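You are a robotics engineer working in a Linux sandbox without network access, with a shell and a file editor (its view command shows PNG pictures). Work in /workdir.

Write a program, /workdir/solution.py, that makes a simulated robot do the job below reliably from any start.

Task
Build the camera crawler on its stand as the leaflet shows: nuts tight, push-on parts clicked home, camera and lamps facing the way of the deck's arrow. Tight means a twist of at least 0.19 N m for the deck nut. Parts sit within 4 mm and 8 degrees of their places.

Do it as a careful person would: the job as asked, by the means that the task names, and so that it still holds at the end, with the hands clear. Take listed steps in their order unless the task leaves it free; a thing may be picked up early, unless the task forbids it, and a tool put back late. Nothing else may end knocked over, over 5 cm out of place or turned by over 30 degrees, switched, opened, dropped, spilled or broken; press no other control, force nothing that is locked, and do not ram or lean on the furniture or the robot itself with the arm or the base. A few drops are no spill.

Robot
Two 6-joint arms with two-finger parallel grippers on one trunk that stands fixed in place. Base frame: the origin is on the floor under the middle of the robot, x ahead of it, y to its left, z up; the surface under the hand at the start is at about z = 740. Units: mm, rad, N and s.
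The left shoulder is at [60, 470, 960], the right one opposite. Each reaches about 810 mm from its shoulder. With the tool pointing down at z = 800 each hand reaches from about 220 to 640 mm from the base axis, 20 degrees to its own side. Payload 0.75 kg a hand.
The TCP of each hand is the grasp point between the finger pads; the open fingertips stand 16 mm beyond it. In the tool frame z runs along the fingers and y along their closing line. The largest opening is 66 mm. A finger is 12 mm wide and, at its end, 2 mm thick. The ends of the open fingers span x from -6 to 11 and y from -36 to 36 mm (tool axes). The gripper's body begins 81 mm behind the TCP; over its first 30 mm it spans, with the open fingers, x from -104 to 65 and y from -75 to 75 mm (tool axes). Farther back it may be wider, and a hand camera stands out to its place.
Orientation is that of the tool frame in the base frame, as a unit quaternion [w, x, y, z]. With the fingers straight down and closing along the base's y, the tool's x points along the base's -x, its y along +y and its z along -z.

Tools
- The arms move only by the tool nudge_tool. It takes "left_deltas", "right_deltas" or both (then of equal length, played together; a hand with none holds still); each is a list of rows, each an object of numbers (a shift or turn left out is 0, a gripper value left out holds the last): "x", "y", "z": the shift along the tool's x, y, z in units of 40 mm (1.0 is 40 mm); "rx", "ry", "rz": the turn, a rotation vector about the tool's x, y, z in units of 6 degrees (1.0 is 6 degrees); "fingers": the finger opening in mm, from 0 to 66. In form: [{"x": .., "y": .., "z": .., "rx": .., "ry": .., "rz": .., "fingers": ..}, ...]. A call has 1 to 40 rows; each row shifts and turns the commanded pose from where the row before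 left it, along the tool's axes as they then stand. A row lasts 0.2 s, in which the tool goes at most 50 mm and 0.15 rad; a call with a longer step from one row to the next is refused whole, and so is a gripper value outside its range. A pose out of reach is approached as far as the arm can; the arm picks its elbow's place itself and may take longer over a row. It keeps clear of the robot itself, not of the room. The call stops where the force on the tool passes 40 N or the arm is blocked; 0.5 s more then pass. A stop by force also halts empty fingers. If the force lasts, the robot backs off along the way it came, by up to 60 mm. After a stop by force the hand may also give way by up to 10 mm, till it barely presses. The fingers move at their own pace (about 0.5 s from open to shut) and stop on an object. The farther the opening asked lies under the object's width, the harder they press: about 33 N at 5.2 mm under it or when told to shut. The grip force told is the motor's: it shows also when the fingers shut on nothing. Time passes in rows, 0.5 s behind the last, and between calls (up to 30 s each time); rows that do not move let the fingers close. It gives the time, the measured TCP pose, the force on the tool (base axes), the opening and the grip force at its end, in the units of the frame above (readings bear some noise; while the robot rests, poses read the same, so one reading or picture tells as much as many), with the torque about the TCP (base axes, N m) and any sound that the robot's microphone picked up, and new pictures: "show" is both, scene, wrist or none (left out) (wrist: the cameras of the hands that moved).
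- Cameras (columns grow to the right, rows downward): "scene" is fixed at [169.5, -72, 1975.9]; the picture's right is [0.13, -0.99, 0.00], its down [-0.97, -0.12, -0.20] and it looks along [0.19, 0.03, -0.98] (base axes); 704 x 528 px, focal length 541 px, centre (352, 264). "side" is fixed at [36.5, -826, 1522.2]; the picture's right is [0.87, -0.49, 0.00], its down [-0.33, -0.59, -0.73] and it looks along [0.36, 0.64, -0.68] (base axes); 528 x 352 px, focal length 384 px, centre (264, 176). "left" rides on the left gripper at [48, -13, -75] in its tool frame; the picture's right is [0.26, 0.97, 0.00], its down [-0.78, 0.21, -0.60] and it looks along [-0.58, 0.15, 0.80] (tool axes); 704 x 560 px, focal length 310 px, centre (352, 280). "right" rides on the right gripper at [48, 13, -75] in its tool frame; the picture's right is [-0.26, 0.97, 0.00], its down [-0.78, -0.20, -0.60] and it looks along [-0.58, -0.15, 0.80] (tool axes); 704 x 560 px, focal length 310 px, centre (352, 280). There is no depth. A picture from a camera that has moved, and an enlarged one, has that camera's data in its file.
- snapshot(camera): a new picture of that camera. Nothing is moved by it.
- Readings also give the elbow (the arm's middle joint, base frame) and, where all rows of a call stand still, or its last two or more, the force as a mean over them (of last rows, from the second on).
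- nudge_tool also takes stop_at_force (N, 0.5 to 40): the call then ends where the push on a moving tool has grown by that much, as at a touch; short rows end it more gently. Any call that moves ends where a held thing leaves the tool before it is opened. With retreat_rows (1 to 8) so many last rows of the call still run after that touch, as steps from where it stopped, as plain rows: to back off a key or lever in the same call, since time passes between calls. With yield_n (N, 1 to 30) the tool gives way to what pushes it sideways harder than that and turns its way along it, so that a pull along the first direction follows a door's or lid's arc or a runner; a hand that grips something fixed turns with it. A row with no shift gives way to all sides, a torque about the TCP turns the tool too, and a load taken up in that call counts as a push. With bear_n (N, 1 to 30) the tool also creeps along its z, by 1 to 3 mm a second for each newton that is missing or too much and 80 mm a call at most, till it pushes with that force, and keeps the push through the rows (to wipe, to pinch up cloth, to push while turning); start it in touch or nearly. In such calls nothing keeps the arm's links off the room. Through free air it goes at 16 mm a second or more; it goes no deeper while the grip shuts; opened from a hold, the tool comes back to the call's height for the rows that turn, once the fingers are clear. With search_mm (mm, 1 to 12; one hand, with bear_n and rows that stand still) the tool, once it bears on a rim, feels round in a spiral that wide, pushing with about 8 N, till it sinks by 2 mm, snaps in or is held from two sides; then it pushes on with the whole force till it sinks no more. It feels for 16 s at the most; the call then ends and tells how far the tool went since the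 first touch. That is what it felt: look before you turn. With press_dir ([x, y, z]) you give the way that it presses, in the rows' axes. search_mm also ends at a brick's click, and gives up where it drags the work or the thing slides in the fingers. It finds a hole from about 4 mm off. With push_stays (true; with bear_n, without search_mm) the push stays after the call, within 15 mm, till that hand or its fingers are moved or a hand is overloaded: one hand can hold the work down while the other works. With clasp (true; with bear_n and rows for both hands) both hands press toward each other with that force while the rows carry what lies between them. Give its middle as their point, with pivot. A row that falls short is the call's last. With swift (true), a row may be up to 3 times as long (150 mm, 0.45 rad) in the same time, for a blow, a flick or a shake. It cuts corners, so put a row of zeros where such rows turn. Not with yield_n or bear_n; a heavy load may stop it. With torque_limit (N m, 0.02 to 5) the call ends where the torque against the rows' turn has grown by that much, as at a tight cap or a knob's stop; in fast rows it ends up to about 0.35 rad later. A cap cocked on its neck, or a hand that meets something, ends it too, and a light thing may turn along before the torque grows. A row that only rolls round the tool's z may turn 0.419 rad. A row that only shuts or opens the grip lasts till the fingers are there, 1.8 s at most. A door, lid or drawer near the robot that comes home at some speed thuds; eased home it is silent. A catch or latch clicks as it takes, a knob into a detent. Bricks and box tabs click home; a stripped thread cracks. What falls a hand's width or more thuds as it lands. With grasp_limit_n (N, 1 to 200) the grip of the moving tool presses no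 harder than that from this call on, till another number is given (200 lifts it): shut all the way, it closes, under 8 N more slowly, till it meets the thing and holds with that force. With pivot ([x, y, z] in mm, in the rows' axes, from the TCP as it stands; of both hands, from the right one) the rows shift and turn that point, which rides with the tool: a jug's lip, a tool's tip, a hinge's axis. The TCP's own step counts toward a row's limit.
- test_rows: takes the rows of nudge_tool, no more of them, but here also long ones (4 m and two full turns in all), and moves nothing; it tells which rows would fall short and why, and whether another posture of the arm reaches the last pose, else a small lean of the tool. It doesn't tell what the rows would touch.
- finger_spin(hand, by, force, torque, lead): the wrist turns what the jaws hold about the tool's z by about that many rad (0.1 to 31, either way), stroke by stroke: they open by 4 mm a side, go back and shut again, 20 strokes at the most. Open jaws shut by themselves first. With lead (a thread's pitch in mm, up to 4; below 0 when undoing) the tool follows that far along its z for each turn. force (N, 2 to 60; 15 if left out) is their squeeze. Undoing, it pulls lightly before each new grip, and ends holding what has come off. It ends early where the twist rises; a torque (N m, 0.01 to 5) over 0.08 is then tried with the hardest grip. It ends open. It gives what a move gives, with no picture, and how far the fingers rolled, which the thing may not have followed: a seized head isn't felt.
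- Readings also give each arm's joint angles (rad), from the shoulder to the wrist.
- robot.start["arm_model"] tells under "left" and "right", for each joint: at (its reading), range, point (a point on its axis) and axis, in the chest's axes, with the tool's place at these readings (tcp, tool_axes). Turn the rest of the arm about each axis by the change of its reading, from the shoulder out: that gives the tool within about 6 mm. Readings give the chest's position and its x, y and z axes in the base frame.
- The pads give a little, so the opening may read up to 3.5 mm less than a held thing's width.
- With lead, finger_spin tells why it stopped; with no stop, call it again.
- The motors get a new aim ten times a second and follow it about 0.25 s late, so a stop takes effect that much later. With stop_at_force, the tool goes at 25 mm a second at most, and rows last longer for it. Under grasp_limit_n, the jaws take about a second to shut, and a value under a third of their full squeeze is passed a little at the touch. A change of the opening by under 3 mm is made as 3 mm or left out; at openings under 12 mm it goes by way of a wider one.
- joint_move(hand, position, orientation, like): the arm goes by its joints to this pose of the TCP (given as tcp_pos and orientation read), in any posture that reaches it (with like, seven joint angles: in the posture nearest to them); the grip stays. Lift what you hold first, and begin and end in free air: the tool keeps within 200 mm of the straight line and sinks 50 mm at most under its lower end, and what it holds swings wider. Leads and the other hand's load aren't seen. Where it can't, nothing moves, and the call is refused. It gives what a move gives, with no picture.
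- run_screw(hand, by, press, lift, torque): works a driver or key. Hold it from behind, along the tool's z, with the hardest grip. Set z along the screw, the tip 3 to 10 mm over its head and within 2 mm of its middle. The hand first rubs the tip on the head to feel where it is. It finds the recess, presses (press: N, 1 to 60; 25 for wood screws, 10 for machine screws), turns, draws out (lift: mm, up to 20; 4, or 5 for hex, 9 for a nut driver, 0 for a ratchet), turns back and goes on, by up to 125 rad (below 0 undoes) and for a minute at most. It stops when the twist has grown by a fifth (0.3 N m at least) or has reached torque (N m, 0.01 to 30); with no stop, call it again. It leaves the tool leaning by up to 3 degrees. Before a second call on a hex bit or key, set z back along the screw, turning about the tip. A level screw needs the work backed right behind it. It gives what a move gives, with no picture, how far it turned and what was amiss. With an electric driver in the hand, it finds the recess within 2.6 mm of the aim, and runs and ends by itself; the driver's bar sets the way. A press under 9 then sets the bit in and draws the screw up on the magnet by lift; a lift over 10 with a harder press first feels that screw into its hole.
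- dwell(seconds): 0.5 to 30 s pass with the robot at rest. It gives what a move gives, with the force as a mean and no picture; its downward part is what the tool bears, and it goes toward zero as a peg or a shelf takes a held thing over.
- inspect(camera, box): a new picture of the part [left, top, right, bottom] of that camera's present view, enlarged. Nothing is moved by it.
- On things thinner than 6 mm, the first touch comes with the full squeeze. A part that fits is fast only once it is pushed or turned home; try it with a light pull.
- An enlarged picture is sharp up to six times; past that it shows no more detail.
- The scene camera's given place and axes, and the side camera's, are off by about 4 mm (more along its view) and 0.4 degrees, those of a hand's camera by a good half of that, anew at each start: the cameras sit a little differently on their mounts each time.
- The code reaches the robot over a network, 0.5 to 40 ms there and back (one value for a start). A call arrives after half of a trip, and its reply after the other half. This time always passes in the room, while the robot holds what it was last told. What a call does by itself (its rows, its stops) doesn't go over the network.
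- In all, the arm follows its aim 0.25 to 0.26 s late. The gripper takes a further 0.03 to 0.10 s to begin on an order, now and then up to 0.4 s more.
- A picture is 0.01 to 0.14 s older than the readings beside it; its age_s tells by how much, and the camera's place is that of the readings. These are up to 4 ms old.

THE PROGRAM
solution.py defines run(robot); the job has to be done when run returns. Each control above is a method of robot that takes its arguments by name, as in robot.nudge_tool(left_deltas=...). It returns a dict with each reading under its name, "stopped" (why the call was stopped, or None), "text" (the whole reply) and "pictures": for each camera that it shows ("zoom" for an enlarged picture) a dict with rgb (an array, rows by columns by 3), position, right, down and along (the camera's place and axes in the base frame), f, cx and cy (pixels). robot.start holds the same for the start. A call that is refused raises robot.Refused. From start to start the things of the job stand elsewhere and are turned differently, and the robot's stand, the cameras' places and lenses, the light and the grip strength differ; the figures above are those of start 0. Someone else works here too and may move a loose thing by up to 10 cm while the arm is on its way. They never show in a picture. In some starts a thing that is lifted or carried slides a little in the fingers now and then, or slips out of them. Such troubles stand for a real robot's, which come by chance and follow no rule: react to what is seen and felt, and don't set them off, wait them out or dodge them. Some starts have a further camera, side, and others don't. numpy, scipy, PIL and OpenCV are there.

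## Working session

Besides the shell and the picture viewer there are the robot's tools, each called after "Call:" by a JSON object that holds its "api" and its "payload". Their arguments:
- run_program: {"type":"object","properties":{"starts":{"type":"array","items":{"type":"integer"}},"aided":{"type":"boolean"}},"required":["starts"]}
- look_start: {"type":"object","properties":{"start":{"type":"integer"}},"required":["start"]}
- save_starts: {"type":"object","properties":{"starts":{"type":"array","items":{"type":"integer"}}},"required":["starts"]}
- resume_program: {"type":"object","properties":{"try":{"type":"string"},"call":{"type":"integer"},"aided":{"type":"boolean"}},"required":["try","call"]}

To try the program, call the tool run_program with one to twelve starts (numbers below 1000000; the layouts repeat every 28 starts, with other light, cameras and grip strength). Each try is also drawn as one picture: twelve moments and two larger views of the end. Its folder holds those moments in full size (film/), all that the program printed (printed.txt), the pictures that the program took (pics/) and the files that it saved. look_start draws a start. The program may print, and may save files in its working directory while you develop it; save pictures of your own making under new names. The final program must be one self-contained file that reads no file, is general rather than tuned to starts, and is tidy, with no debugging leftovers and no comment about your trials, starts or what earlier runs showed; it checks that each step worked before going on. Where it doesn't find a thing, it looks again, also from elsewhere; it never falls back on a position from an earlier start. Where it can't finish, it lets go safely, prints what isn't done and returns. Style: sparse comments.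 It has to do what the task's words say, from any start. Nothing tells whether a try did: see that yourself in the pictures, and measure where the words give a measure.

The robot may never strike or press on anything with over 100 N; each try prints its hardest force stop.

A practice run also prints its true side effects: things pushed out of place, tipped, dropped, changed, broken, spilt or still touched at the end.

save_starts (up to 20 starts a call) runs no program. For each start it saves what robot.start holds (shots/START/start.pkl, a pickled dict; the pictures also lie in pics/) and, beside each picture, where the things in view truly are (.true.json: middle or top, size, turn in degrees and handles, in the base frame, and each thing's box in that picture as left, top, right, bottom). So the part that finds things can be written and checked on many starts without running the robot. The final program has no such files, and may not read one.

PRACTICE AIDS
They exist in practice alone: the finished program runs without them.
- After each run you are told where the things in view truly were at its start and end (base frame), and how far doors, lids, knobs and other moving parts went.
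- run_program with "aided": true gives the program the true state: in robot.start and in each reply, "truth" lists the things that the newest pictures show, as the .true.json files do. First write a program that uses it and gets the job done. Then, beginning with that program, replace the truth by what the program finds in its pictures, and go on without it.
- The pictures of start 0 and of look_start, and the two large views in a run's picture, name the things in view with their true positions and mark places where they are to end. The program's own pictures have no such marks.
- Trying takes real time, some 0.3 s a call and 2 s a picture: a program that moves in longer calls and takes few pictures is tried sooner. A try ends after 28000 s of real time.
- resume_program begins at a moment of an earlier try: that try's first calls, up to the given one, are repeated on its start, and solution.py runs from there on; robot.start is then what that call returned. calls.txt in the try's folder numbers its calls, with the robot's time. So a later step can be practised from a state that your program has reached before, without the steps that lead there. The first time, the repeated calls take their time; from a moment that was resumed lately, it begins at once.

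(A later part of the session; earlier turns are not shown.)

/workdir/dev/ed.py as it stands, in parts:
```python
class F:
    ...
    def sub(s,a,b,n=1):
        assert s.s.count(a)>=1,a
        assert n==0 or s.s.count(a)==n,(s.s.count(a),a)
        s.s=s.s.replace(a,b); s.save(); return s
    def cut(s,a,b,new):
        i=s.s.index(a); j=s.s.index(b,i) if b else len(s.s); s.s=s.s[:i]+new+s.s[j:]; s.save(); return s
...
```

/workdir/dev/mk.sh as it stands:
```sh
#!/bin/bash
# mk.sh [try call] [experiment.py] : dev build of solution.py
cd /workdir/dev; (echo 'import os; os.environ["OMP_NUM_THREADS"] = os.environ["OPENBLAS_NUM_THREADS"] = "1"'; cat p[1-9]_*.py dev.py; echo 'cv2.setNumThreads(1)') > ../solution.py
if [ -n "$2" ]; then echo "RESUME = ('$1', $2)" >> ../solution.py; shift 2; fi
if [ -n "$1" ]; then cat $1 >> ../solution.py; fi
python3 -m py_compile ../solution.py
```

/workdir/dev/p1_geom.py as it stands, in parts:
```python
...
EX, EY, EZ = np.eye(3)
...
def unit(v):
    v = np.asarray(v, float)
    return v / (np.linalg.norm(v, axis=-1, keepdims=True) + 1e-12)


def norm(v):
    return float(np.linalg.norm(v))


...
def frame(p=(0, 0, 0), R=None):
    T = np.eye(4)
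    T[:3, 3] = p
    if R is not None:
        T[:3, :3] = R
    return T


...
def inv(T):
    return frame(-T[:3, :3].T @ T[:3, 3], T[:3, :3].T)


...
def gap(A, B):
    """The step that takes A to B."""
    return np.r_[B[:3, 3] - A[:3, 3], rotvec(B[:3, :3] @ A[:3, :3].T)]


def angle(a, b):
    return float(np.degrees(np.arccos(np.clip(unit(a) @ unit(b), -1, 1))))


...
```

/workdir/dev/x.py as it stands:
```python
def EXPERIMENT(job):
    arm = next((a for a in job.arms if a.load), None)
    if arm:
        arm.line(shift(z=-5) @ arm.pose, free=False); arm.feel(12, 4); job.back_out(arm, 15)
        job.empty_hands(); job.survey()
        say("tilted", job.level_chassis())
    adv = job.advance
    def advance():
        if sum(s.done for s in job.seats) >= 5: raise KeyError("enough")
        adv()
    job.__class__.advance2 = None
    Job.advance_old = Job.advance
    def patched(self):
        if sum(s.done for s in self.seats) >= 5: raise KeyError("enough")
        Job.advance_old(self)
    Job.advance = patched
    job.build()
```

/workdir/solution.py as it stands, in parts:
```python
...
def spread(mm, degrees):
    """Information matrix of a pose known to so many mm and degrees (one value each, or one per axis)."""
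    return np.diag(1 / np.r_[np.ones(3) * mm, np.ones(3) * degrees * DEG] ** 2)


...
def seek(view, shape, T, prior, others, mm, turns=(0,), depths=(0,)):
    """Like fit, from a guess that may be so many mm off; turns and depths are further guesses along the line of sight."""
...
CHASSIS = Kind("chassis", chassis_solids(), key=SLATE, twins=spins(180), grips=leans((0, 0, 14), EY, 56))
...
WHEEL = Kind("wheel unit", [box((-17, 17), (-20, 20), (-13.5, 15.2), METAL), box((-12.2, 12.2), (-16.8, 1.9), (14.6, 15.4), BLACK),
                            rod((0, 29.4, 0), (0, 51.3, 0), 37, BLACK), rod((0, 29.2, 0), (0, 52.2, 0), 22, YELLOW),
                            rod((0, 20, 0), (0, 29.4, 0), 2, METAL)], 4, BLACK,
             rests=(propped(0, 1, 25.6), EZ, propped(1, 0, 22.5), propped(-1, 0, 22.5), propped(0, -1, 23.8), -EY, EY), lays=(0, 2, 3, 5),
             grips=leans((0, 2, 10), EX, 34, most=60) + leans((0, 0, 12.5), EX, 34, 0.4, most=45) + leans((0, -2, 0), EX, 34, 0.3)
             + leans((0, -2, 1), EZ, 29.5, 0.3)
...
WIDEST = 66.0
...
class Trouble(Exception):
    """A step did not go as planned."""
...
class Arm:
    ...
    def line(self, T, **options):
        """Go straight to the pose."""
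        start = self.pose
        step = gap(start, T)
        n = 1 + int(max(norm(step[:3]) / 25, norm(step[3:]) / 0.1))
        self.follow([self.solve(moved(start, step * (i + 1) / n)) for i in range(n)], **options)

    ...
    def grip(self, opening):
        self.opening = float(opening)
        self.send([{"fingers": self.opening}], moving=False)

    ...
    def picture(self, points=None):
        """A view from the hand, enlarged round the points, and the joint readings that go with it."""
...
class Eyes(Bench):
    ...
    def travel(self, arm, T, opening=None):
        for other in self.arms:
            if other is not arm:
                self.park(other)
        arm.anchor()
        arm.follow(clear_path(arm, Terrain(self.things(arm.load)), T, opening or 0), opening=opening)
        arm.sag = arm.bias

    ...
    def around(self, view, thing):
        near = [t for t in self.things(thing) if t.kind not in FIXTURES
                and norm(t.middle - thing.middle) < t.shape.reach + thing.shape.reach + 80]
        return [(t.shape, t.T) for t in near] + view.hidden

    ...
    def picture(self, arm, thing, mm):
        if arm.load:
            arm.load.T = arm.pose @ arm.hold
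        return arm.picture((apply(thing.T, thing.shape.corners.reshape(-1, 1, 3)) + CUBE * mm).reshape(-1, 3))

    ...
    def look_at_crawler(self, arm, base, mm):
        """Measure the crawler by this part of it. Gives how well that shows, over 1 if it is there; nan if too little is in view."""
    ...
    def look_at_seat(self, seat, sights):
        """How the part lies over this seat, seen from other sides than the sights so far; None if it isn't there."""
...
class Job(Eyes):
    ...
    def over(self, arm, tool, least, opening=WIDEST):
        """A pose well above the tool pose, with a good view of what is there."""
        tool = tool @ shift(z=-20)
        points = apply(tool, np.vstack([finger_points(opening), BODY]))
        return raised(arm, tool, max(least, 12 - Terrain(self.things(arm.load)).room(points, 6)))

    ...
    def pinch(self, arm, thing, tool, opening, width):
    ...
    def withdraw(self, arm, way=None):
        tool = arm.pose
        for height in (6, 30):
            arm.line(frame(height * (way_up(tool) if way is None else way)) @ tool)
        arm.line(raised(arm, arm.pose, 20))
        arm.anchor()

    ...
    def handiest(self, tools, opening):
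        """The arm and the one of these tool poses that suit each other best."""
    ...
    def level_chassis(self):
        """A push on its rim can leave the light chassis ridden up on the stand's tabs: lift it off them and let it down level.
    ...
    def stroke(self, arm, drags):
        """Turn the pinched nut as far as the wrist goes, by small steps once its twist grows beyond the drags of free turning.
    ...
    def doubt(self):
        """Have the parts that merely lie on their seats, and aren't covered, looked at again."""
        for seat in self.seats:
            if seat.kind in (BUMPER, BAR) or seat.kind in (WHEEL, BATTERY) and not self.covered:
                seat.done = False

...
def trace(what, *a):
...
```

```bash
cd /workdir/dev; sed -n 420,915p p8_job.py
```

```text
        height = (arm.pose[:3, 3] - tool[:3, 3]) @ up
        arm.line(raised(arm, frame(30 * up) @ tool, max(height - 30, 0)), opening=opening)
        arm.reach(frame(30 * up) @ tool, 1.0, 3)
        self.lower(arm, tool, up, (18, 8, 0))
        arm.reach(tool, 1.0, 1)
        arm.grip(0)
        trace("pinch", arm.width, width, gap(tool, arm.pose))  #D
        if not width - 4.5 < arm.width < width + 6:
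            raise Trouble("the grip missed")

    def take(self, thing, plan):
        route, pick, opening = self.approach(thing, plan)
        arm, kind = pick.arm, thing.kind
        self.last_hold = kind, pick.hold
        room = Terrain(self.things(thing)).room(apply(pick.tool, finger_points(opening)))
        tool = shift(z=-room * (kind in (ANTENNA, BAR) and room < 6)) @ pick.tool
        self.pinch(arm, thing, tool, opening, kind.widths[pick.grip])
        hold = inv(tool) @ pick.part
        squared = frame(PAD, align((hold @ kind.grips[pick.grip])[:3, 1], EY)) @ frame(-PAD)
        arm.load, arm.pick, arm.hold, arm.plainness = thing, pick, squared @ hold, 0.7
        arm.line(frame(30 * way_up(tool)) @ tool)
        arm.line(raised(arm, arm.pose, 25))
        self.check_hold(arm, 4)
        if arm.width > kind.widths[pick.grip] + 3:
            raise Trouble(f"the {kind.name} is askew in the fingers")
        return route

    def check_hold(self, arm, mm):
        if not arm.holding:
            raise Trouble(f"the {arm.load.kind.name} slipped out")
        self.look_in_hand(arm, mm)
        if arm.swing > 1.2 or arm.slide > 15:
            raise Trouble(f"the {arm.load.kind.name} is not held as it was meant to be")

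    def let_go(self, arm):
        thing, tool = arm.load, arm.pose
        thing.T = tool @ arm.hold
        opening = access(Terrain(self.things(thing)), thing.kind, arm.pick.grip, thing.T, tool, True)[1]
        arm.grip(opening)
        arm.load = None
        self.withdraw(arm, way_out(thing.kind, thing.T, tool))

    def withdraw(self, arm, way=None):
        tool = arm.pose
        for height in (6, 30):
            arm.line(frame(height * (way_up(tool) if way is None else way)) @ tool)
        arm.line(raised(arm, arm.pose, 20))
        arm.anchor()

    def lay(self, arm, T):
        thing = arm.load
        self.travel(arm, raised(arm, T @ inv(arm.hold), 30))
        if not arm.holding:
            raise Trouble(f"the {thing.kind.name} slipped out")
        self.look_in_hand(arm, 3)

        def goal(height):
            return shift(z=height) @ T @ inv(arm.hold)

        try:
            self.lower(arm, goal(0), EZ, (18, 8))
        except Trouble:
            cv2.circle(self.ground, (T[:2, 3] - AREA_LO).astype(int)[::-1].tolist(), 45, 0, -1)
            raise
        arm.reach(goal(8), 1.5, 2)
        arm.line(goal(-0.5), free=False)
        self.let_go(arm)
        thing.T = T

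    def drag(self):
        """Tow the stand to its station by one of its tabs."""
        stand, tab = self.stand, self.tow[0]
        before = stand.T
        leg = best_tow(self.arms, Terrain(self.things(stand)), self.stand_way(), tab)
        if leg is None:
            self.station = self.tow = None
            raise Trouble("the stand can't be got at")
        arm, grip, path = leg
        self.travel(arm, self.over(arm, path[0], 60), WIDEST)
        if not self.look(arm, stand):
            raise Trouble("the stand is not where it was")
        hold, width = inv(before) @ path[0], STAND.widths[grip]
        self.pinch(arm, stand, stand.T @ hold, width + 22, width)
        with suppress(Trouble):
            self.haul(arm, hold, apply(path[-1], PAD)[:2])
        arm.bias = arm.sag
        arm.line(arm.pose, free=False)
        arm.grip(width + 22)
        arm.line(frame(25 * way_up(arm.pose)) @ arm.pose)
        self.travel(arm, self.over(arm, stand.T @ hold, 60), WIDEST)
        if not self.look(arm, stand):
            raise Trouble("the stand was lost from view")
        if norm(apply(stand.T, tab)[:2] - self.tow[1]) < 15:
            self.tow = None
            self.plan_for(STAND.twin_near(stand.T, self.station.T))
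            astray = self.tows < 2 and self.snags()
        else:
            astray = norm(apply(stand.T, tab) - apply(path[-1], PAD)) > 20
        if astray:
            self.station = self.tow = None
            self.tows += 1

    def haul(self, arm, hold, goal):
        """Draw the pinched tab to the goal, stride by stride, leaning as far ahead as the soft joints need."""
        stand, tab, width, gone = self.stand, self.tow[0], arm.width, []
        ahead = unit(np.r_[goal - apply(arm.pose, PAD)[:2], 0])
        arm.bias = arm.sag + arm.give(11 * ahead, PAD)
        while (goal - apply(arm.pose, PAD)[:2]) @ ahead[:2] > 4:
            before = arm.pose
            arm.bias = arm.sag + np.clip(arm.bias - arm.sag, -MOST_GIVE, MOST_GIVE)
            arm.line(towing_way(stand.T, tab, goal)[1] @ hold)
            gone.append((arm.pose - before)[:3, 3] @ ahead)
            trace("drag", gap(stand.T @ hold, arm.pose), arm.force, arm.width, gone[-1], ((arm.bias - arm.sag) * 1e3).round())  #D
            if arm.width < width - 4 or len(gone) > 5 and sum(gone[-4:]) < 5:
                raise Trouble("the stand does not follow")
            stand.T = towed(stand.T, tab, apply(arm.pose, PAD)[None, :2])[0]
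            view, pin = arm.picture().shrunk(2), apply(stand.T, tab)
            found = max((fit([view], STAND.shape, stand.T, spread((6, 6, 0.5), (0.3, 0.3, 8)), self.around(view, stand),
                             start=frame(pin) @ turn(EZ, a) @ frame(-pin) @ stand.T) for a in (0, -4, 4, -8, 8)), key=lambda f: f.score)
            trace("fit", "tow", view, stand, found)  #D
            if found.score > 0.25:
                stand.T = levelled(found.T)

    def set_up(self):
        view = self.survey()
        if self.missing(STAND) or self.missing(RACK) + self.missing(BOARD) > 1:
            raise Trouble("the stand and the kit can't be found")
        self.calibrate(view)
        self.calibrated = True

    def put_aside(self, part, seats, away_from=None):
        """Lay the part ready for one of the seats; tells whether there was a way."""
        for _ in range(7):
            if self.way_aside(part, seats, away_from) is None:
                break
            route = self.take(part, lambda: self.way_aside(part, seats, away_from))
            self.lay(route.pick.arm, route.put.part)
            trace("checkpoint", self)  #D
            if route.relays <= 1:
                return True
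        return False

    def unblock(self, part):
        return any([self.put_aside(t, self.empty_seats(t.kind), part) for t in self.blockers(part)])

    def lay_out(self):
        """Lay the misplaced parts ready; one that can't be got at may come free when the others are moved."""
        waiting = [(part, seat) for part, seat in self.misplaced() if not self.put_aside(part, [seat])]
        for part, seat in waiting:
            if not self.tow or self.in_the_way(part, 0):
                self.unblock(part)
            self.put_aside(part, [seat])

    def place_stand(self):
        if self.station is None:
            self.look_about(KINDS[3:])
            self.choose_station()
            self.laid_out = False
        elif not self.laid_out:
            self.lay_out()
            self.laid_out = True
        else:
            self.drag()
            self.laid_out = bool(self.tow)

    def aim_at(self, arm, seat, goal):
        """Bring the held part close over its seat and measure both; goal gives the tool's pose for a height."""
        seen = []
        for pose in self.peeks(arm, seat.base, self.over(arm, goal(seat.depth + 10), 25, round(arm.width))):
            self.travel(arm, pose)
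            self.check_hold(arm, 4)
            seen.append(self.look_at_crawler(arm, seat.base, 6))
            if seen[-1] > 1:
                break
        else:
            if not np.isnan(seen).all():
                raise Trouble("the crawler is not where it was")
        low = goal(HELD_ABOVE.get(seat.kind, 0) + 5)
        if arm.swing > 0.25 and not np.isfinite(strain(arm, low) + crowding(Terrain(self.things(arm.load)), low, arm.width)):
            raise Trouble(f"the {seat.kind.name} has swung in the fingers")
        self.travel(arm, raised(arm, goal(seat.depth + 10), 25))
        arm.reach(goal(seat.depth + 8), 1.0, 2)
        self.check_hold(arm, 2)
        if self.look_at_crawler(arm, seat.base, 2) < 0.55:
            raise Trouble("the crawler has moved")

    def insert(self, arm, seat, twin):
        """Put the held part on its seat, as far as it goes in the fingers, and let go."""
        def goal(height, aside=(0, 0)):
            return seat.T @ shift(*aside, height) @ twin @ inv(arm.hold)

        def place():
            return (inv(seat.T) @ arm.pose @ arm.hold)[:3, 3] - twin[:3, 3]

        def sink(aside):
            """Go down till the part stops; tells whether it has gone in."""
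            while (level := place()[2]) > floor + 2:
                arm.trim(goal(max(min(level - step, seat.depth - step + 1), floor - 1), aside), foot(), 0.7, free=False)
                tell("down")  #D
                if level - place()[2] < step / 3:
                    break
            return place()[2] < max(floor + 2, seat.depth - 4.5)

        def foot():
            return (arm.hold @ inv(twin))[:3, 3]

        def peck(aside):
            if place()[2] < seat.depth + 2.5:
                arm.trim(goal(seat.depth + 3.5, aside), foot(), 0.7, free=False)
            arm.reach(goal(seat.depth + 3.5, aside), 0.5, 3, foot())
            trace("hover", self, seat, twin)  #D
            tell("hover")  #D
            return sink(aside)

        def tell(what):  #D
            trace("say", what, seat.kind.name, mmdeg(gap(seat.T @ twin, arm.pose @ arm.hold)), "F", arm.force, "w", arm.width, f"t {R.clock:.0f}")  #D

        floor, step = 10 * (seat.kind is BUMPER), 3.5 if seat.kind in (BUMPER, WHEEL) else 4.5
        pecks = PECKS[:{RECEIVER: 1, BUMPER: None, BAR: None, NUT: None}.get(seat.kind, 7)]
        arm.snapped, self.target = False, seat
        for aside in ((0, 0), (0, 0), (2, 0), (-2, 0), (0, 2), (0, -2)):
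            self.aim_at(arm, seat, goal)
            trace("relative", arm.load, seat)  #D
            if not any(peck(aside + off) for off in pecks) and len(pecks) < len(PECKS):
                arm.feel(12, 4)
                tell("felt")  #D
            self.look_in_hand(arm, 3, (0, -7, 7, -15, 15))
            tell("seen")  #D
            inside = place()[2] < max(floor + 2.5, seat.depth - 5) and norm(place()[:2]) < 4.5 and (seat.kind is not NUT or place()[2] > 2.2)
            if inside and seat.push_on and not arm.snapped:
                arm.press(25, arm.hold[:3, 3], apply(goal(-5), arm.hold[:3, 3])[2])
                inside = place()[2] < 4
            if inside or arm.snapped:
                break
            self.back_out(arm, seat.depth + 12 - place()[2])
        else:
            raise Trouble(f"the {seat.kind.name} does not go on")
        part = arm.load
        self.let_go(arm)
        self.loose.remove(part)
        seat.filled, seat.fast, self.target = True, arm.snapped, None

    def back_out(self, arm, height):
        arm.line(shift(z=height) @ arm.pose)
        arm.line(raised(arm, arm.pose, 20))

    def handiest(self, tools, opening):
        """The arm and the one of these tool poses that suit each other best."""
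        terrain, options = Terrain(self.things()), []
        for arm in self.arms:
            costs = strain(arm, tools, 12) + (arm.miss(parked(arm.side)) < 40)
            options += [(cost + crowding(terrain, tool, opening), arm, tool) for cost, tool in zip(costs, tools) if np.isfinite(cost)]
        cost, arm, tool = min(options, key=lambda o: o[0], default=(np.inf, None, None))
        if not np.isfinite(cost):
            raise Trouble("neither hand can get there")
        return arm, tool

    def pat(self, seat, off):
        """Press the part down with the fingertips; off is its pose over the seat. Tells whether they got down to its top's place."""
        opening, poses = PRESSES[seat.kind]
        top = apply(poses[0], TIP)
        lift = max(apply(seat.T @ off, seat.shape.skin)[:, 2].max() - apply(seat.T, seat.shape.skin)[:, 2].max(), 0) + 8
        arm, tool = self.handiest(shift(z=lift) @ (seat.T @ seat.kind.twins[:24 if seat.kind in (NUT, ANTENNA) else 1, None] @ poses).reshape(-1, 4, 4), opening)
        self.travel(arm, raised(arm, tool, 25), opening)
        arm.reach(tool, 1.0, 3, TIP)
        arm.snapped = False
        arm.press(25 if seat.push_on else 5, TIP, apply(seat.T, top)[2] - (5 if seat.push_on else 1.5))
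        over = apply(inv(seat.T) @ arm.pose, TIP)[2] - top[2]
        trace("say", "pat", over)  #D
        self.withdraw(arm)
        seat.fast = seat.fast or arm.snapped
        return abs(over) < 2.5

    def level_chassis(self):
        """A push on its rim can leave the light chassis ridden up on the stand's tabs: lift it off them and let it down level.
        Tells whether it had to."""
        seat = self.seats[0]
        for attempt in range(4):
            off = self.look_at_seat(seat, []) if seat.filled and not self.covered else None
            if off is None or angle(off[:3, 2], EZ) < 4:
                return attempt > 0
            arm, tool = self.handiest(seat.T @ CHASSIS.grips, WIDEST)
            hold = inv(seat.T) @ tool
            self.travel(arm, self.over(arm, seat.T @ off @ hold, 40), WIDEST)
            self.look_at_crawler(arm, seat.base, 3)
            self.pinch(arm, seat, seat.T @ off @ hold, WIDEST, 56)
            arm.reach(seat.T @ shift(z=13) @ hold, 0.8, 4, upward=1)
            for height in (5, -1):
                arm.line(seat.T @ shift(z=height) @ hold, free=False)
            arm.grip(WIDEST)
            self.withdraw(arm)
            self.doubt()
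        raise Trouble("the chassis does not lie level on the stand")

    def stroke(self, arm, drags):
        """Turn the pinched nut as far as the wrist goes, by small steps once its twist grows beyond the drags of free turning.
        Gives the most twist that it has stood, and the hand's places while it turned freely."""
        places, rises, origin = [arm.pose[:3, 3]], [], None
        while arm.q[5] < 2.65 and arm.width > 20:
            near = origin is not None
            twist = arm.roll(0.05 if near else min(1.38, 2.75 - arm.q[5]), torque_limit=0.4 if near else 0.12)
            rises.append(twist - np.median(drags or [min(twist, 0.15)]))
            trace("say", "roll", arm.q[5], twist, rises[-1], arm.width, arm.pose[:3, 3] - places[0], arm.reply["stopped"] is not None)  #D
            if rises[-1] > TIGHT:
                return rises[-1], places
            if near and norm((arm.pose[:3, 3] - origin)[:2]) > 1.6:
                return np.mean(sorted(rises)[-3:]), places
            if max(rises[-2:]) > 0.08 or arm.reply["stopped"]:
                origin = origin if near else arm.pose[:3, 3]
            else:
                origin = None
                drags.append(twist)
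                places.append(arm.pose[:3, 3])
        return 0.0, places

    def tighten(self, seat):
        """Screw the nut down stroke by stroke, till it is tight or the fingers keep slipping on it at twist enough."""
        tools = shift(z=6) @ seat.T @ np.array(spins(90)) @ shift(z=18 + PAD[2]) @ turn(EY, 180)
        arm, tool = self.handiest(tools, 34)
        centre, drags, twists = tool[:3, 3].copy(), [], [0.0]
        self.travel(arm, raised(arm, tool, 45), 34)
        try:
            for stroke in range(13):
                start = arm.solve(frame(centre - min(0.86 * stroke, 6) * EZ, tool[:3, :3]))
                start[5] = -2.75
                arm.follow([np.r_[arm.q[:5], start[5]]])
                if not stroke:
                    arm.reach(raised(arm, arm.forward(start), 22), 1.0, 2, PAD * EZ)
                arm.reach(arm.forward(start), 0.7, 3, PAD * EZ)
                arm.grip(0)
                if not 20 < arm.width < 27:
                    raise Trouble("the nut is not between the fingers")
                twist, places = self.stroke(arm, drags)
                twists = sorted(twists + [twist])
                seat.threaded |= twist > 0.12
                if twists[-1] > TIGHT or twists[-2] > TIGHT - 0.06:
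                    seat.fast = True
                    return
                if len(places) == 5:
                    centre[:2] = np.mean(places, 0)[:2]
                arm.follow([arm.q], free=False)
                arm.grip(34)
        finally:
            arm.follow([arm.q], free=False)
            arm.grip(34)
            self.withdraw(arm)

    def finish(self, seat):
        """See that the part on this seat is home and fast; else it is loose again."""
        off, sights, down = None, [], 0
        for attempt in range(4):
            if not seat.fast:
                off = self.look_at_seat(seat, sights)
            trace("truth", seat)  #D
            home = off is not None and -5 < off[2, 3] < (6 if down else 2.5) and angle(off[:3, 2], EZ) < 4.5 and norm(off[:2, 3]) < 3.5
            if seat.fast or home and seat.kind is not NUT and down >= 3 * seat.push_on:
                seat.done = True
                return
            if not attempt and self.level_chassis():
                return
            if off is None or norm(off[:2, 3]) > 7 or attempt == 3:
                break
            if seat.kind is NUT and off[2, 3] < 9:
                self.tighten(seat)
            else:
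                down += self.pat(seat, off)
            trace("checkpoint", self)  #D
        if seat.threaded:
            raise Trouble("a deck nut can't be made tight")
        seat.filled = False
        if off is None:
            self.ghosts.append(seat.middle + 100 * EZ)
        else:
            self.loose.append(Thing(seat.kind, seat.T @ off))
        raise Trouble(f"the {seat.kind.name} is not home")

    def fit_next(self, kind):
        self.look_about([kind])
        pairs = self.pairs(kind, self.things())
        if not pairs:
            raise Missing(f"a {kind.name} can't be found")
        part, seat, route = min(pairs, key=lambda pair: not self.in_the_way(pair[0], 0))
        if cost_of(route) > RELAY and self.unblock(part):
            return
        route = self.take(part, lambda: self.routes([part], [seat], self.things())[0][0])
        if route.relays:
            self.lay(route.pick.arm, route.put.part)
        else:
            self.insert(route.pick.arm, seat, inv(seat.entry) @ route.put.part)

    def advance(self):
        """Do the next thing that is due."""
        if not self.calibrated:
            return self.set_up()
        self.reserve = RESERVE * (self.station is None or bool(self.tow) or not self.laid_out)
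        if self.reserve:
            return self.place_stand()
        seat = next(s for s in self.seats if not s.done)
        waiting = [s for s in self.seats if s.filled and not s.done]
        strays = [t for t in self.parts if t.kind is not seat.kind and self.in_the_way(t, 0)]
        if waiting:
            self.finish(waiting[0])
        elif not strays or not self.put_aside(strays[0], self.empty_seats(strays[0].kind)):
            self.fit_next(seat.kind)

    def place_for(self, arm):
        """Where the held thing can be laid down as it is held; best where it came from."""
        thing, terrain = arm.load, Terrain(self.things(arm.load))
        places = free_places(self.arms, thing.kind, Terrain(self.things(thing) + self.seats), self.ground)
        usable = lookup(self.ground, arm.pick.part[:3, 3]) and not self.in_the_way(Thing(thing.kind, arm.pick.part), 0)
        back = lookalikes(thing.kind, arm.pick.part) if usable else []
        parts = np.concatenate([np.reshape(back, (-1, 4, 4)), (np.reshape(places, (-1, 1, 4, 4)) @ thing.kind.twins).reshape(-1, 4, 4)])
        tools = parts @ inv(arm.hold)
        costs = strain(arm, tools, 30) + 3 * (np.arange(len(parts)) >= len(back))
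        for i in np.argsort(costs)[:np.isfinite(costs).sum()]:
            if crowding(terrain, tools[i], arm.width + 8) < 4:
                return parts[i]
        T = arm.pick.tool @ arm.hold
        return shift(z=-terrain.room(apply(T, thing.shape.skin))) @ T

    def empty_hands(self):
        """Put down what is held and get the hands clear."""
        for arm in self.arms:
            if arm.load and not arm.holding:
                self.loose.remove(arm.load)
                arm.load.T, thing, arm.load = arm.pose @ arm.hold, arm.load, None
                if self.target and norm((thing.middle - self.target.middle)[:2]) < 20:
                    self.target.filled = True
            if arm.load:
                arm.line(raised(arm, arm.pose, 30))
                self.look_in_hand(arm, 6)
                self.lay(arm, self.place_for(arm))
            elif arm.miss(parked(arm.side)) > 40:
                arm.grip(min(arm.width + 8, WIDEST))
                self.withdraw(arm)
        self.target = None

    def doubt(self):
        """Have the parts that merely lie on their seats, and aren't covered, looked at again."""
        for seat in self.seats:
            if seat.kind in (BUMPER, BAR) or seat.kind in (WHEEL, BATTERY) and not self.covered:
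                seat.done = False

    def build(self):
        failures, most, troubled, checked = 0, 0, False, False
        for _ in range(160):
            done = sum(s.done for s in self.seats)
            if done > most:
                failures, most = 0, done
            if self.seats and done == len(self.seats):
                if checked:
                    return
                checked = True
                self.doubt()
            try:
                if troubled:
                    self.empty_hands()
                    self.survey()
                    if self.seats:
                        self.level_chassis()
                troubled, self.last_hold = False, None
                self.advance()
                trace("checkpoint", self)  #D
            except (Trouble, ValueError, self.robot.Refused) as trouble:
                trace("trouble", trouble)  #D
                failures, troubled = failures + (3 if isinstance(trouble, Missing) else 1), True
                if failures > PATIENCE:
                    raise
                if self.last_hold:
                    self.shunned[self.last_hold[0]][self.last_hold[1]] += 3
                if failures % 4 == 3:
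                    self.doubt()
        raise Trouble("it takes too many steps")

    def stand_down(self):
        """Put down what is held, or else let go of it where it is, and park the arms."""
        with suppress(Trouble, ValueError, self.robot.Refused):
            self.empty_hands()
        for arm in self.arms:
            with suppress(Trouble, ValueError, self.robot.Refused):
                if arm.load:
                    arm.line(shift(z=-Terrain(self.things(arm.load)).room(apply(arm.pose @ arm.hold, arm.load.shape.skin))) @ arm.pose)
                    self.let_go(arm)
                self.park(arm)


def run(robot):
    job = Job(robot)
    try:
        job.build()
    except (Trouble, ValueError, robot.Refused) as trouble:
        print(f"Stopped: {trouble}.")
    finally:
        job.stand_down()
        undone = [seat.kind.name for seat in job.seats if not seat.done] if job.seats else ["everything"]
        print(f"Not done: {', '.join(undone)}." if undone else "The crawler is built.")
```

```bash
cd /workdir/dev; cat p5_arm.py
```

```text
# ---------------------------------------------------------------- the arms

FRICTION = np.array([4.5, 13.5, 6.0, 3.0, 1.8, 5.0]) / 1000
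STIFFNESS = np.array([75, 265, 200, 55, 100, 12]) * 1000.0
SLIP = np.array([1.6, 2.7, 3.0, 1.2, 1.8, 1.6]) / 1000
JOINT_SETS = np.array(list(itertools.product((0, 1), repeat=6)))
WIDEST = 66.0
BLADES = Shape([hull([(x, side * (33 + y), z) for xs, ys, z in (((-1.4, 8.8), (0, 0.8), 16.5), ((-20.4, 18.7), (5.3, 26), -36))
                      for x in xs for y in ys], BLACK) for side in BOTH], 1.0)
BLADES.edges = BLADES.edges[BLADES.edges[:, 2] > -25]


class Trouble(Exception):
    """A step did not go as planned."""


class Missing(Trouble):
    """A thing was looked for everywhere, in vain."""


@lru_cache
def finger_shape(opening):
    """What the fingers hide from their camera."""
    solids, y = [], opening / 2
    for s in BOTH:
        levels = (((-2.4, 9.8), (-0.5, 1.8), 17.5), ((-27, 23), (6, 29), -52))
        solids += [hull([(x, s * (y + t), z) for xs, ts, z in levels for x in xs for t in ts], FINGER),
                   rod((22, s * (y + 5), -48), (22, s * (y + 24), -48), 10.5, FINGER),
                   box((-24, 24), (s * (y + 6), s * (y + 28)), (-82, -52), FINGER)]
    return Shape(solids, 50)


def zoom_box(view, points):
    """The smallest box of the picture's own shape that holds the points, as far as the picture does."""
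    uv = np.clip(view.pixels(points), 0, view.size)
    half = view.size * np.clip((np.ptp(uv, axis=0) / view.size).max(), 1 / 6, 1) / 2
    middle = np.clip((uv.min(0) + uv.max(0)) / 2, half, view.size - half)
    return [float(x) for x in np.r_[middle - half, middle + half]]


class Arm:
    """Moves one arm in true joint angles, which are the readings plus offsets; base is how far it stands off its place."""

    def __init__(self, robot, side):
        self.robot, self.side = robot, side
        self.lens = View.of(robot.start["pictures"][side])
        self.offsets, self.base, self.drift, self.gains = np.zeros(6), np.eye(4), np.zeros(3), np.ones(3)
        self.load = self.hold = self.pick = self.plainness = self.snapped = None
        self.read(robot.start)
        self.mount = self.told_mount = frame((47.63, -12.65 * SIDES[side], -75), self.pose[:3, :3].T @ self.lens.T[:3, :3])
        self.drift = (self.lens.T @ inv(self.mount))[:3, 3] - self.pose[:3, 3]
        self.read(robot.start)
        self.aim = self.joints.copy()
        self.way, self.bias, self.sag = np.zeros((3, 6))
        self.opening, self.adrift = WIDEST, False

    def read(self, reply):
        w, x, y, z = reply[self.side + "_orientation"]
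        told = frame(reply[self.side + "_tcp_pos"] + self.drift, Rotation.from_quat([x, y, z, w]).as_matrix())
        joints = inverse(self.side, told)
        if np.isnan(joints).any():
            joints = np.delete(reply[self.side + "_joint angles"], 2) * np.where([1, 0, 0, 1, 0, 1], -SIDES[self.side], 1)
        self.joints, self.width, self.reply = joints, reply[self.side + "_grip_width"], reply
        self.force = np.array(reply[self.side + "_ft_force"])  #D
        self.snapped = self.snapped or "snap" in reply["text"].partition("heard:")[2].partition("\n")[0]

    @property
    def q(self):
        return self.joints + self.offsets

    @property
    def pose(self):
        return self.forward(self.q)

    @property
    def holding(self):
        return self.width > self.load.kind.widths[self.pick.grip] - 6

    @property
    def swing(self):
        """How far the load is turned in the fingers from the grip that was meant."""
        return norm(rotvec(self.hold @ self.load.kind.grips[self.pick.grip]))

    @property
    def slide(self):
        """How far the load has slid in the fingers from the grip that was meant."""
        return norm(apply(self.hold @ self.load.kind.grips[self.pick.grip], PAD) - PAD)

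    def forward(self, q):
        return self.base @ forward(self.side, q)

    def inverse(self, T):
        return inverse(self.side, inv(self.base) @ T)

    def solve(self, T):
        """Joint angles for the pose, or for one a little nearer where it needs the arm's full stretch."""
        inward = unit(shoulder(self.side) - apply(T, -HAND * EZ))
        for mm in range(25):
            q = self.inverse(frame(mm * inward) @ T)
            if q[2] - self.offsets[2] - ELBOW_BEND > 0.16:
                if abs(q[5] - self.q[5]) > 5 and abs(q[5]) > 3:
                    q[5] -= 2 * np.pi * np.sign(q[5])
                return q
        raise Trouble("a pose is out of reach")

    def rows_to(self, aim):
        aim = np.clip(aim, LOWEST, HIGHEST)
        for n in itertools.count(max(1, int(np.abs(aim - self.aim).max() / 0.14))):
            poses = [forward(self.side, q) for q in np.linspace(self.aim, aim, n + 1)]
            steps = np.array([gap(a, b) for a, b in zip(poses, poses[1:])])
            if np.linalg.norm(steps[:, :3], axis=1).max() < 42 and np.linalg.norm(steps[:, 3:], axis=1).max() < 0.14:
                self.aim = aim
                return [row_between(a, b) for a, b in zip(poses, poses[1:])]

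    def send(self, rows, moving=True, **options):
        while rows:
            self.read(self.robot.nudge_tool(**{self.side + "_deltas": rows[:40]}, **options))
            trace("nudge", self, len(rows), options)  #D
            rows = rows[40:]
            if self.reply["stopped"] or "out of reach" in self.reply["text"] or "search_mm" in options:
                self.aim, self.bias, self.adrift = self.joints + self.sag, self.sag, True
                if not options and moving:
                    raise Trouble(f"the {self.side} arm was stopped: {self.reply['stopped'] or 'out of reach'}")
                break

    def give(self, force, tip):
        """How far the joints give when the tip, a point in the tool's frame, pushes with that force."""
        return jacobian(self.side, self.q).T @ np.r_[force, np.cross(self.pose[:3, :3] @ tip, force)] / STIFFNESS

    def push(self, force, tip):
        ahead = self.give(-force * EZ, tip)
        self.send(self.rows_to(self.joints + self.bias + ahead + np.clip(ahead, -FRICTION, FRICTION)) + [{}] * 4)

    def press(self, most, tip, lowest):
        """Push down ever harder, till something snaps, the force is the most allowed or the tip has sunk to that height."""
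        force, level = 5, apply(self.pose, tip)[2]
        for _ in range(16):
            self.push(force, tip)
            before, level = level, apply(self.pose, tip)[2]
            trace("say", "push", force, level - lowest, self.force, self.width)  #D
            if self.snapped or level < lowest or (force == most and before - level < 1):
                break
            force = min(force + 4 * (before - level < 1.5), most)
        self.follow([self.q], free=False)

    def feel(self, force, search):
        """Feel round for a way down."""
        self.send([{}] * 5, bear_n=force, search_mm=search, press_dir=(-forward(self.side, self.aim)[2, :3]).tolist())

    def roll(self, by, **options):
        """Turn only the last joint; gives the twist against it."""
        self.send(self.rows_to(self.aim + by * np.eye(6)[5]) + [{}] * 3, **options)
        return -float(self.reply[self.side + "_wrist_torque"] @ self.pose[:3, 2])

    def anchor(self):
        """In free air, make the robot's commanded pose the one that is reckoned with here."""
        if self.adrift:
            aim, like = self.joints + self.sag, self.reply[self.side + "_joint angles"]
            T = forward(self.side, aim)
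            x, y, z, w = Rotation.from_matrix(T[:3, :3]).as_quat().tolist()
            before = self.pose  #D
            self.read(self.robot.joint_move(hand=self.side, position=(T[:3, 3] - self.drift).tolist(),
                                            orientation=[w, x, y, z], like=list(like)))
            trace("say", "anchor", mmdeg(gap(before, self.pose)), (self.sag * 1e3).round())  #D
            self.aim, self.bias, self.adrift = aim, self.sag, False

    def follow(self, path, free=True, opening=None):
        """Go through these joint angles, aiming ahead of each joint's friction; then ease off."""
        rows, last = [], self.q
        for q in path:
            way = np.sign(q - last) * (np.abs(q - last) > 1e-4)
            self.way = np.where(way != 0, way, self.way)
            rows += self.rows_to(q - self.offsets + self.bias + way * FRICTION)
            last = q
        rows += [{}, {}] + self.rows_to(q - self.offsets + self.bias)
        if opening is not None and opening != self.opening:
            self.opening = rows[0]["fingers"] = float(opening)
        self.send(rows)
        if free:
            self.bias = (self.bias + self.aim - self.joints) / 2

    def line(self, T, **options):
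        """Go straight to the pose."""
        start = self.pose
        step = gap(start, T)
        n = 1 + int(max(norm(step[:3]) / 25, norm(step[3:]) / 0.1))
        self.follow([self.solve(moved(start, step * (i + 1) / n)) for i in range(n)], **options)

    def miss(self, T):
        step = gap(self.pose, T)
        return max(norm(step[:3]), 60 * norm(step[3:]))

    def trim(self, T, tip=PAD, upward=0.3, free=True):
        """Make a small move toward the pose with only those joints that are worth moving; tells whether any were.
        What counts is the place of the tip, a point in the tool's frame, and its height only by that share."""
        lever = np.eye(6)
        lever[:3, 3:] = -skew(self.pose[:3, :3] @ tip)
        weights = np.array([[1], [1], [upward], [50], [50], [50]]) * lever
        J, miss = weights @ jacobian(self.side, self.q), weights @ gap(self.pose, T)
        steps = np.linalg.pinv(J * JOINT_SETS[:, None], 1e-6) @ miss * JOINT_SETS
        slips = np.linalg.norm(J, axis=0) * SLIP * JOINT_SETS * np.where(steps * self.way > 0, 0.5, 1)
        step = steps[np.argmin(((steps @ J.T - miss) ** 2 + slips ** 2).sum(1))]
        if step.any():
            self.follow([self.q + step / 2, self.q + step], free)
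        return bool(step.any())

    def reach(self, T, within=0.7, tries=4, tip=PAD, upward=0.3):
        """Go straight to the pose and correct what is left."""
        if self.miss(T) > 6:
            self.line(T)
        for _ in range(tries):
            off = (apply(T, tip) - apply(self.pose, tip)) * (1, 1, upward)
            trace("reach", off, gap(self.pose, T))  #D
            if max(norm(off), 40 * norm(gap(self.pose, T)[3:])) < within or not self.trim(T, tip, upward):
                break

    def grip(self, opening):
        self.opening = float(opening)
        self.send([{"fingers": self.opening}], moving=False)

    def camera(self, joints=None):
        return self.forward((self.joints if joints is None else joints) + self.offsets) @ self.mount

    def picture(self, points=None):
        """A view from the hand, enlarged round the points, and the joint readings that go with it."""
        if points is None:
            picture = self.robot.snapshot(camera=self.side)["pictures"][self.side]
        else:
            whole = View(self.lens.rgb, self.lens.f, *self.lens.centre, self.camera())
            picture = self.robot.inspect(camera=self.side, box=zoom_box(whole, points))["pictures"]["zoom"]
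        view = View.of(picture, self.gains)
        joints = inverse(self.side, view.T @ inv(self.told_mount))
        view.joints = self.joints if np.isnan(joints).any() else joints
        view.T = self.camera(view.joints)
        view.hand = view.T @ inv(self.mount)
        view.hidden = [(finger_shape(round(self.width)), view.hand)]
        return view

    def find_fingers(self, views):
        """Set the camera's mount by the open fingers in its views."""
        views = [View(v.rgb, v.f, *v.centre, self.told_mount) for v in views]
        prior = spread(2, 0.25)
        starts = [seek(v, BLADES, np.eye(4), prior, (), 5, depths=(-2.5, 0, 2.5)) for v in views[:3]]
        found = fit(views, BLADES, np.eye(4), prior, spans=(4, 2), start=max(starts, key=lambda f: f.score).T)
        trace("fingers", self.side, found.score, gap(np.eye(4), found.T))  #D
        if found.score > 0.3:
            self.mount = inv(found.T) @ self.told_mount


Sighting = namedtuple("Sighting", "arm view thing seen info")


def sighting(arm, view, thing, found, prior):
    """What a fit tells of the thing's pose before the camera, apart from the prior and with the slop of the arm."""
    back = np.kron(np.eye(2), view.T[:3, :3].T)
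    doubt = np.linalg.inv(found.info - 0.9 * prior) + np.linalg.inv(spread(*((0.5, 0.15) if arm else (1.0, 0.5))))
    return Sighting(arm, view, thing, inv(view.T) @ found.T, np.linalg.cholesky(np.linalg.inv(back @ doubt @ back.T)).T)


def calibrate(arms, sightings, flat):
    """Solve for each arm's joint offsets, camera mount and base, the scene camera's error and the poses of the things seen."""
    things = list(dict.fromkeys(s.thing for s in sightings))
    sizes = np.array([[0.03] * 6, [0.3] * 3 + [0.3 * DEG] * 3, [5, 5, 1.2, 0.007, 0.007, 0.001]] * 2 + [[4, 4, 7, 0.007, 0.007, 0.007]] +
                     [[20, 20, 0.2, 0.001, 0.001, 0.2] if t in flat else [20, 20, 10, 0.2, 0.2, 0.2] for t in things])
    pivots = {arm: frame(shoulder(arm.side)) for arm in arms}

    def unpack(x):
        x = x.reshape(-1, 6) * sizes
        models = {arm: (offsets, moved(shift(z=10), mount) @ shift(z=-10) @ arm.mount, moved(pivots[arm], base) @ inv(pivots[arm]))
                  for arm, (offsets, mount, base) in zip(arms, np.split(x[:6], 2))}
        return models, moved(np.eye(4), x[6]), {t: moved(t.T, step) for t, step in zip(things, x[7:])}

    def misses(x):
        models, scene, poses = unpack(x)
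        eyes = {}
        for s in sightings:
            if s.view not in eyes:
                offsets, mount, base = models.get(s.arm, [None] * 3)
                eyes[s.view] = inv(base @ forward(s.arm.side, s.view.joints + offsets) @ mount if s.arm else s.view.T @ scene)
        now = np.array([eyes[s.view] @ poses[s.thing] for s in sightings])
        turns = Rotation.from_matrix(now[:, :3, :3] @ seen[:, :3, :3].transpose(0, 2, 1)).as_rotvec()
        return np.r_[np.einsum("nij,nj->ni", infos, np.c_[(now - seen)[:, :3, 3], turns]).ravel(), x]

    seen, infos = np.array([s.seen for s in sightings]), np.array([s.info for s in sightings])
    result = least_squares(misses, np.zeros(sizes.size), loss="soft_l1", f_scale=1.5, max_nfev=25, ftol=1e-4)
    models, scene, poses = unpack(result.x)
    trace("calibrate", np.abs(result.fun[:6 * len(sightings)]).reshape(-1, 6).max(1), (result.x.reshape(-1, 6) * sizes)[:7] * 1e3)  #D
    for arm in arms:
        arm.offsets, arm.mount, arm.base = models[arm]
    for thing in things:
        thing.T = poses[thing]
    return scene
```

```bash
cd /workdir/dev; cat ed.py; grep -n "^def seek" -A32 p2_vision.py; cat dev.py | head -120
```

```text
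class F:
    def __init__(s,n):
        import glob; s.p=glob.glob(f'/workdir/dev/p{n}_*.py')[0] if isinstance(n,int) else n; s.s=open(s.p).read()
    def sub(s,a,b,n=1):
        assert s.s.count(a)>=1,a
        assert n==0 or s.s.count(a)==n,(s.s.count(a),a)
        s.s=s.s.replace(a,b); s.save(); return s
    def cut(s,a,b,new):
        i=s.s.index(a); j=s.s.index(b,i) if b else len(s.s); s.s=s.s[:i]+new+s.s[j:]; s.save(); return s
    def save(s): open(s.p,'w').write(s.s)
246:def seek(view, shape, T, prior, others, mm, turns=(0,), depths=(0,)):
247-    """Like fit, from a guess that may be so many mm off; turns and depths are further guesses along the line of sight."""
248-    middle = apply(T, shape.middle)
249-    view = view.cut(middle, 1.5 * shape.reach + 2 * mm + 10)
250-    fine, sight = view.grain(middle), unit(middle - view.T[:3, 3])
251-    rough = view.shrunk(mm / 11 / fine)
252-    grain, best = rough.grain(middle), Fit(T, 0.0, 0.0, prior)
253-    for degrees, depth in itertools.product(turns, depths):
254-        start = frame(middle + sight * depth, rot(sight * degrees * DEG)) @ shift(*-middle) @ T
255-        line = outline(rough, shape, start, others)
256-        if len(line.weight) > 7:
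257-            step = best_shift(rough, line, start, int(np.ceil(mm / grain)))[0]
258-            start = moved(start, np.r_[rough.T[:3, :2] @ step * grain, 0, 0, 0])
259-            best = max(best, fit([rough], shape, T, prior, others, (4, 3), start), key=lambda f: f.score)
260-    while best.count and grain > 1.2 * fine:
261-        grain = max(grain / 2.5, fine)
262-        best = fit([view.shrunk(grain / fine)], shape, T, prior, others, (5, 3), best.T)
263-    return best
264-
265-
266-def white_balance(view):
267-    """Gains that give the table its usual grey."""
268-    x, y = np.mgrid[330:680:5, -450:700:5].reshape(2, -1)
269-    points = np.c_[x, y, np.full(len(x), TABLE)]
270-    points = points[view.shows(points, 3)]
271-    if len(points) < 200:
272-        return np.ones(3)
273-    rgb = view.sample(view.pixels(points))
274-    rgb = rgb[np.linalg.norm(tint(rgb) - tint(TABLE_GREY), axis=1) < 0.17]
275-    if len(rgb) < 100:
276-        return np.ones(3)
277-    level = rgb.mean(1)
278-    return TABLE_GREY / np.median(rgb[level > 0.6 * np.percentile(level, 85)], axis=0)


# ---------------------------------------------------------------- dev harness
import pickle, time, traceback, os, json
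np.set_printoptions(precision=2, suppress=True, linewidth=220)
class Counted:
    def __init__(s, robot, n=0): s.truth = None; s.r, s.n, s.start, s.Refused, s.clock = robot, n, robot.start, robot.Refused, 0
    def __getattr__(s, name):
        def call(**kw):
            s.n += 1; r = getattr(s.r, name)(**kw); s.clock = r.get("clock", s.clock); s.truth = r.get("truth") or s.truth
            odd = [l for l in r["text"].split("\n") if l and not l.startswith(("left_", "right_", "chest", "clock", "stops so far", "picture", "Picture", "truth")) and "joints allow" not in l]
            if odd and name not in ("inspect", "snapshot"): say("TEXT", name, " | ".join(odd).replace("(the readings are from after the stop)", "").replace("; the commanded pose is now the measured one", " CMD=MEAS")[:600])
            return r
        return call
R = None; LOG = open("log.txt", "w", buffering=1); T0 = time.time(); FITS = open("fits.pkl", "wb")
def say(*a): print(f"[{R.n}]", *[f"{x:.2f}" if isinstance(x, (float, np.floating)) else x for x in a], file=LOG)
def mmdeg(g): return np.r_[g[:3], g[3:] / DEG].round(1)
class Pk(pickle.Pickler):
    def persistent_id(s, o):
        if o is R: return ("robot", 0)
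        if isinstance(o, Kind): return ("kind", KINDS.index(o))
        if isinstance(o, Shape): return ("shape", [k.shape for k in KINDS].index(o)) if any(k.shape is o for k in KINDS) else ("finger", round(2 * np.abs(o.lo[0][1] + 0.5)) if False else round(2 * (-o.hi[0][1] + 0.5)))
        if isinstance(o, type) and o.__name__ in ("Thing", "Seat", "Arm", "Job", "View", "Fit", "Option"): return ("cls", o.__name__)
class Un(pickle.Unpickler):
    def persistent_load(s, p):
        a, b = p
        return R if a == "robot" else KINDS[b] if a == "kind" else KINDS[b].shape if a == "shape" else finger_shape(b) if a == "finger" else globals()[b]
def trace(what, *a):
    if what == "nudge":
        arm = a[0]; say("  nudge", arm.side[0], a[1], a[2] or "", arm.pose[:3, 3].round(1), "F", arm.force, "w", arm.width, "bias", (arm.bias * 1e3).round(0)) if VERBOSE else None
    elif what == "fit":
        tag, view, thing, found = a[:4]
        say("fit", tag, thing.kind.name, found.score, round(found.count), mmdeg(a[4] if len(a) > 4 else gap(thing.T, found.T)), "at", found.T[:3, 3].round(1), thing.votes.round(1) if len(thing.votes) > 1 else "")
        Pk(FITS).dump(dict(n=R.n, tag=tag, kind=thing.kind, before=thing.T, found=found, T=view.T, f=view.f, centre=view.centre, others=JOB.around(view, thing if thing is not JOB.station else JOB.stand),
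                           jpg=cv2.imencode(".jpg", view.rgb if view.rgb.shape[1] < 800 else view.rgb[:8, :8], [1, 95])[1])); FITS.flush()
    elif what == "seated":
        view, seat, found = a
        say("fit seated", seat.kind.name, found.score, round(found.count), mmdeg(gap(np.eye(4), found.T)))
        Pk(FITS).dump(dict(n=R.n, tag="seated", kind=seat.kind, before=np.eye(4), found=found, T=view.T, f=view.f, centre=view.centre, others=view.hidden, jpg=cv2.imencode(".jpg", view.rgb, [1, 95])[1])); FITS.flush()
    elif what == "checkpoint":
        for t in a[0].loose + a[0].seats: t.relief = None
        with open(f"ck{R.n}.pkl", "wb") as f: Pk(f).dump(a[0])
        say("CHECKPOINT", sum(s.filled for s in a[0].seats), f"clock {R.clock:.1f} real {time.time() - T0:.0f} cpu {time.process_time():.0f}")
    elif what == "survey": say("survey", [(t.kind.name[:4], t.middle.round().tolist()) for t in a[1].loose])
    elif what == "reach": say("  reach", a[0], mmdeg(a[1])) if VERBOSE else None
    elif what == "lower": say("  lower", a[0], mmdeg(a[1]), a[2])
    elif what == "drag": say("  drag", mmdeg(a[0]), *a[1:])
    elif what == "pinch": say("pinch", a[0], a[1], mmdeg(a[2]))
    elif what == "hover": a[0].hover = a[1:3]; trace("checkpoint", a[0])
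    elif what == "truth":
        if "truth" in R.start:
            t = R.snapshot(camera="scene").get("truth", [])
            t = t["things"] if isinstance(t, dict) else t
            say("truth", [(x["name"].split()[-1], *x["centre"][:2], x["yaw"], x["tilt"], x["foot_top_z"]) for x in t if "centre" in x and (norm(np.array(x["centre"])[:2] - a[0].middle[:2]) < 12 and x["name"] in NAME and NAME[x["name"]] is a[0].kind or "chassis" in x["name"] or "stand" in x["name"])], "model", a[0].middle.round(1), round(heading(a[0].T)))
    elif what == "relative":
        if R.truth:
            t = R.truth["things"] if isinstance(R.truth, dict) else R.truth
            near = lambda thing: min([np.array(x["centre"]) - thing.middle for x in t if NAME.get(x["name"]) is thing.kind], key=norm, default=None)
            e1, e2 = near(a[0]), near(a[1].base)
            if e1 is not None and e2 is not None: say("RELERR", a[0].kind.name, (e1 - e2).round(1), "tool", ((e1 - e2) @ next(x for x in JOB.arms if x.load).pose[:3, :3]).round(1), "base", e2.round(1))
    elif what == "trouble": say("TROUBLE", a[0], "@", [x.name for x in traceback.extract_tb(a[0].__traceback__)][1:], "" if isinstance(a[0], Trouble) else traceback.format_exc())
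    elif what == "station": say("station", a[0][:2, 3], heading(a[0]), a[1], a[2])
    else: say(what, *a)
NAME={'work stand':STAND,'crawler chassis':CHASSIS,'crawler deck':DECK,'drive wheel unit':WHEEL,'battery pack':BATTERY,'crawler bumper':BUMPER,'radio receiver':RECEIVER,'mast camera':CAMERA,'deck nut':NUT,'roll bar':BAR}
VERBOSE = False; RESUME = None; EXPERIMENT = None
def run(robot):
    global R, JOB
    global RESUME
    if robot.start['clock'] < 1: RESUME = None
    if RESUME and not RESUME[1]:
        import glob
        cks = [(abs(float(l.split("clock ")[1].split()[0]) - robot.start["clock"]), int(l[1:l.index("]")]), p.split("/")[3]) for t in RESUME[0].split(",") for p in glob.glob(f"/workdir/runs/{t}*/log.txt") for l in open(p) if "CHECKPOINT" in l]
        RESUME = min(cks)[2], min(cks)[1]; print(min(cks))
    R = Counted(robot, RESUME[1] if RESUME else 0)
    try:
        JOB = Un(open(f"/workdir/runs/{RESUME[0]}/ck{RESUME[1]}.pkl", "rb")).load() if RESUME else Job(R)
        if RESUME and RESUME[0] < '035':
            JOB.calibrated = JOB.laid_out = True; JOB.ghosts = []; JOB.shunned = Bench(JOB.arms).shunned
        if RESUME and RESUME[0] < '036':
            JOB.tows = 0
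            for a in JOB.arms: a.sag = np.array([0, -0.022, -0.012, 0, 0, 0]) if a.adrift else a.bias
            for t in JOB.loose + JOB.seats:
                if t.kind is LAMP: t.votes = np.array([t.votes[0], 0, t.votes[1], 0])
        JOB.reserve = getattr(JOB,'reserve',0)
        JOB.shunned = {k: v if len(v) == 2 * len(k.grips) else np.zeros(2 * len(k.grips)) for k, v in JOB.shunned.items()}
        for x in JOB.seats: x.threaded = getattr(x, 'threaded', False)
        for a in JOB.arms: a.base = getattr(a, 'base', np.eye(4))
        (EXPERIMENT or Job.build)(JOB)
    except Exception:
        say(traceback.format_exc()); print(traceback.format_exc()[-300:])
    if not EXPERIMENT: JOB.stand_down()
    import resource
    print("rss", resource.getrusage(0).ru_maxrss // 1024, "done", sum(s.done for s in JOB.seats), "calls", R.n, f"real {time.time() - T0:.0f} cpu {time.process_time():.0f}", "filled", sum(s.filled for s in JOB.seats))
```

```bash
cd /workdir/dev; python3 - <<'E'
from ed import F
f=F(8)
f.cut('    def level_chassis(self):','    def stroke(self','''    def level_chassis(self):
        """A push on its rim can leave the light chassis ridden up on the stand's tabs: draw it off them and down. Tells whether it had to."""
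        seat = self.seats[0]
        for attempt in range(4):
            off = self.look_at_seat(seat, []) if seat.filled and not self.covered else None
            if off is None or angle(off[:3, 2], EZ) < 4:
                return attempt > 0
            arm, tool = self.handiest(seat.T @ CHASSIS.grips, WIDEST)
            hold, lying = inv(seat.T) @ tool, seat.T @ off
            self.travel(arm, self.over(arm, lying @ hold, 40), WIDEST)
            self.look_at_crawler(arm, seat.base, 3)
            view = self.picture(arm, seat, 15)
            found = seek(view, seat.shape, lying, spread(4, 3), self.around(view, seat), 6)
            trace("fit", "tilted", view, seat, found, gap(lying, found.T))  #D
            lying = found.T if found.score > 0.35 else lying
            off = inv(seat.T) @ lying
            past = -2.5 * unit(off[:3, 3] * (1, 1, 0))
            self.pinch(arm, seat, lying @ hold, WIDEST, 56)
            for way in (frame(past + (off[2, 3] + 3) * EZ, off[:3, :3]), frame(past)):
                arm.line(seat.T @ way @ hold, free=False)
            arm.grip(WIDEST)
            self.withdraw(arm)
            self.doubt()
        raise Trouble("the chassis does not lie level on the stand")

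''')
f.sub('''            if off is None or norm(off[:2, 3]) > 7 or attempt == 3:
                break''','''            if off is None or norm(off[:2, 3]) > 7 or attempt == 3 or seat.kind is WHEEL and angle(off[:3, 2], EZ) > 13:
                break''')
E
grep -n "^def unit" -A4 p1_geom.py; ./mk.sh 046_start1030,046_start1035 0 x.py; grep -c . ../solution.py
```

```text
19:def unit(v):
20-    v = np.asarray(v, float)
21-    return v / (np.linalg.norm(v, axis=-1, keepdims=True) + 1e-12)
22-
23-
2579
```

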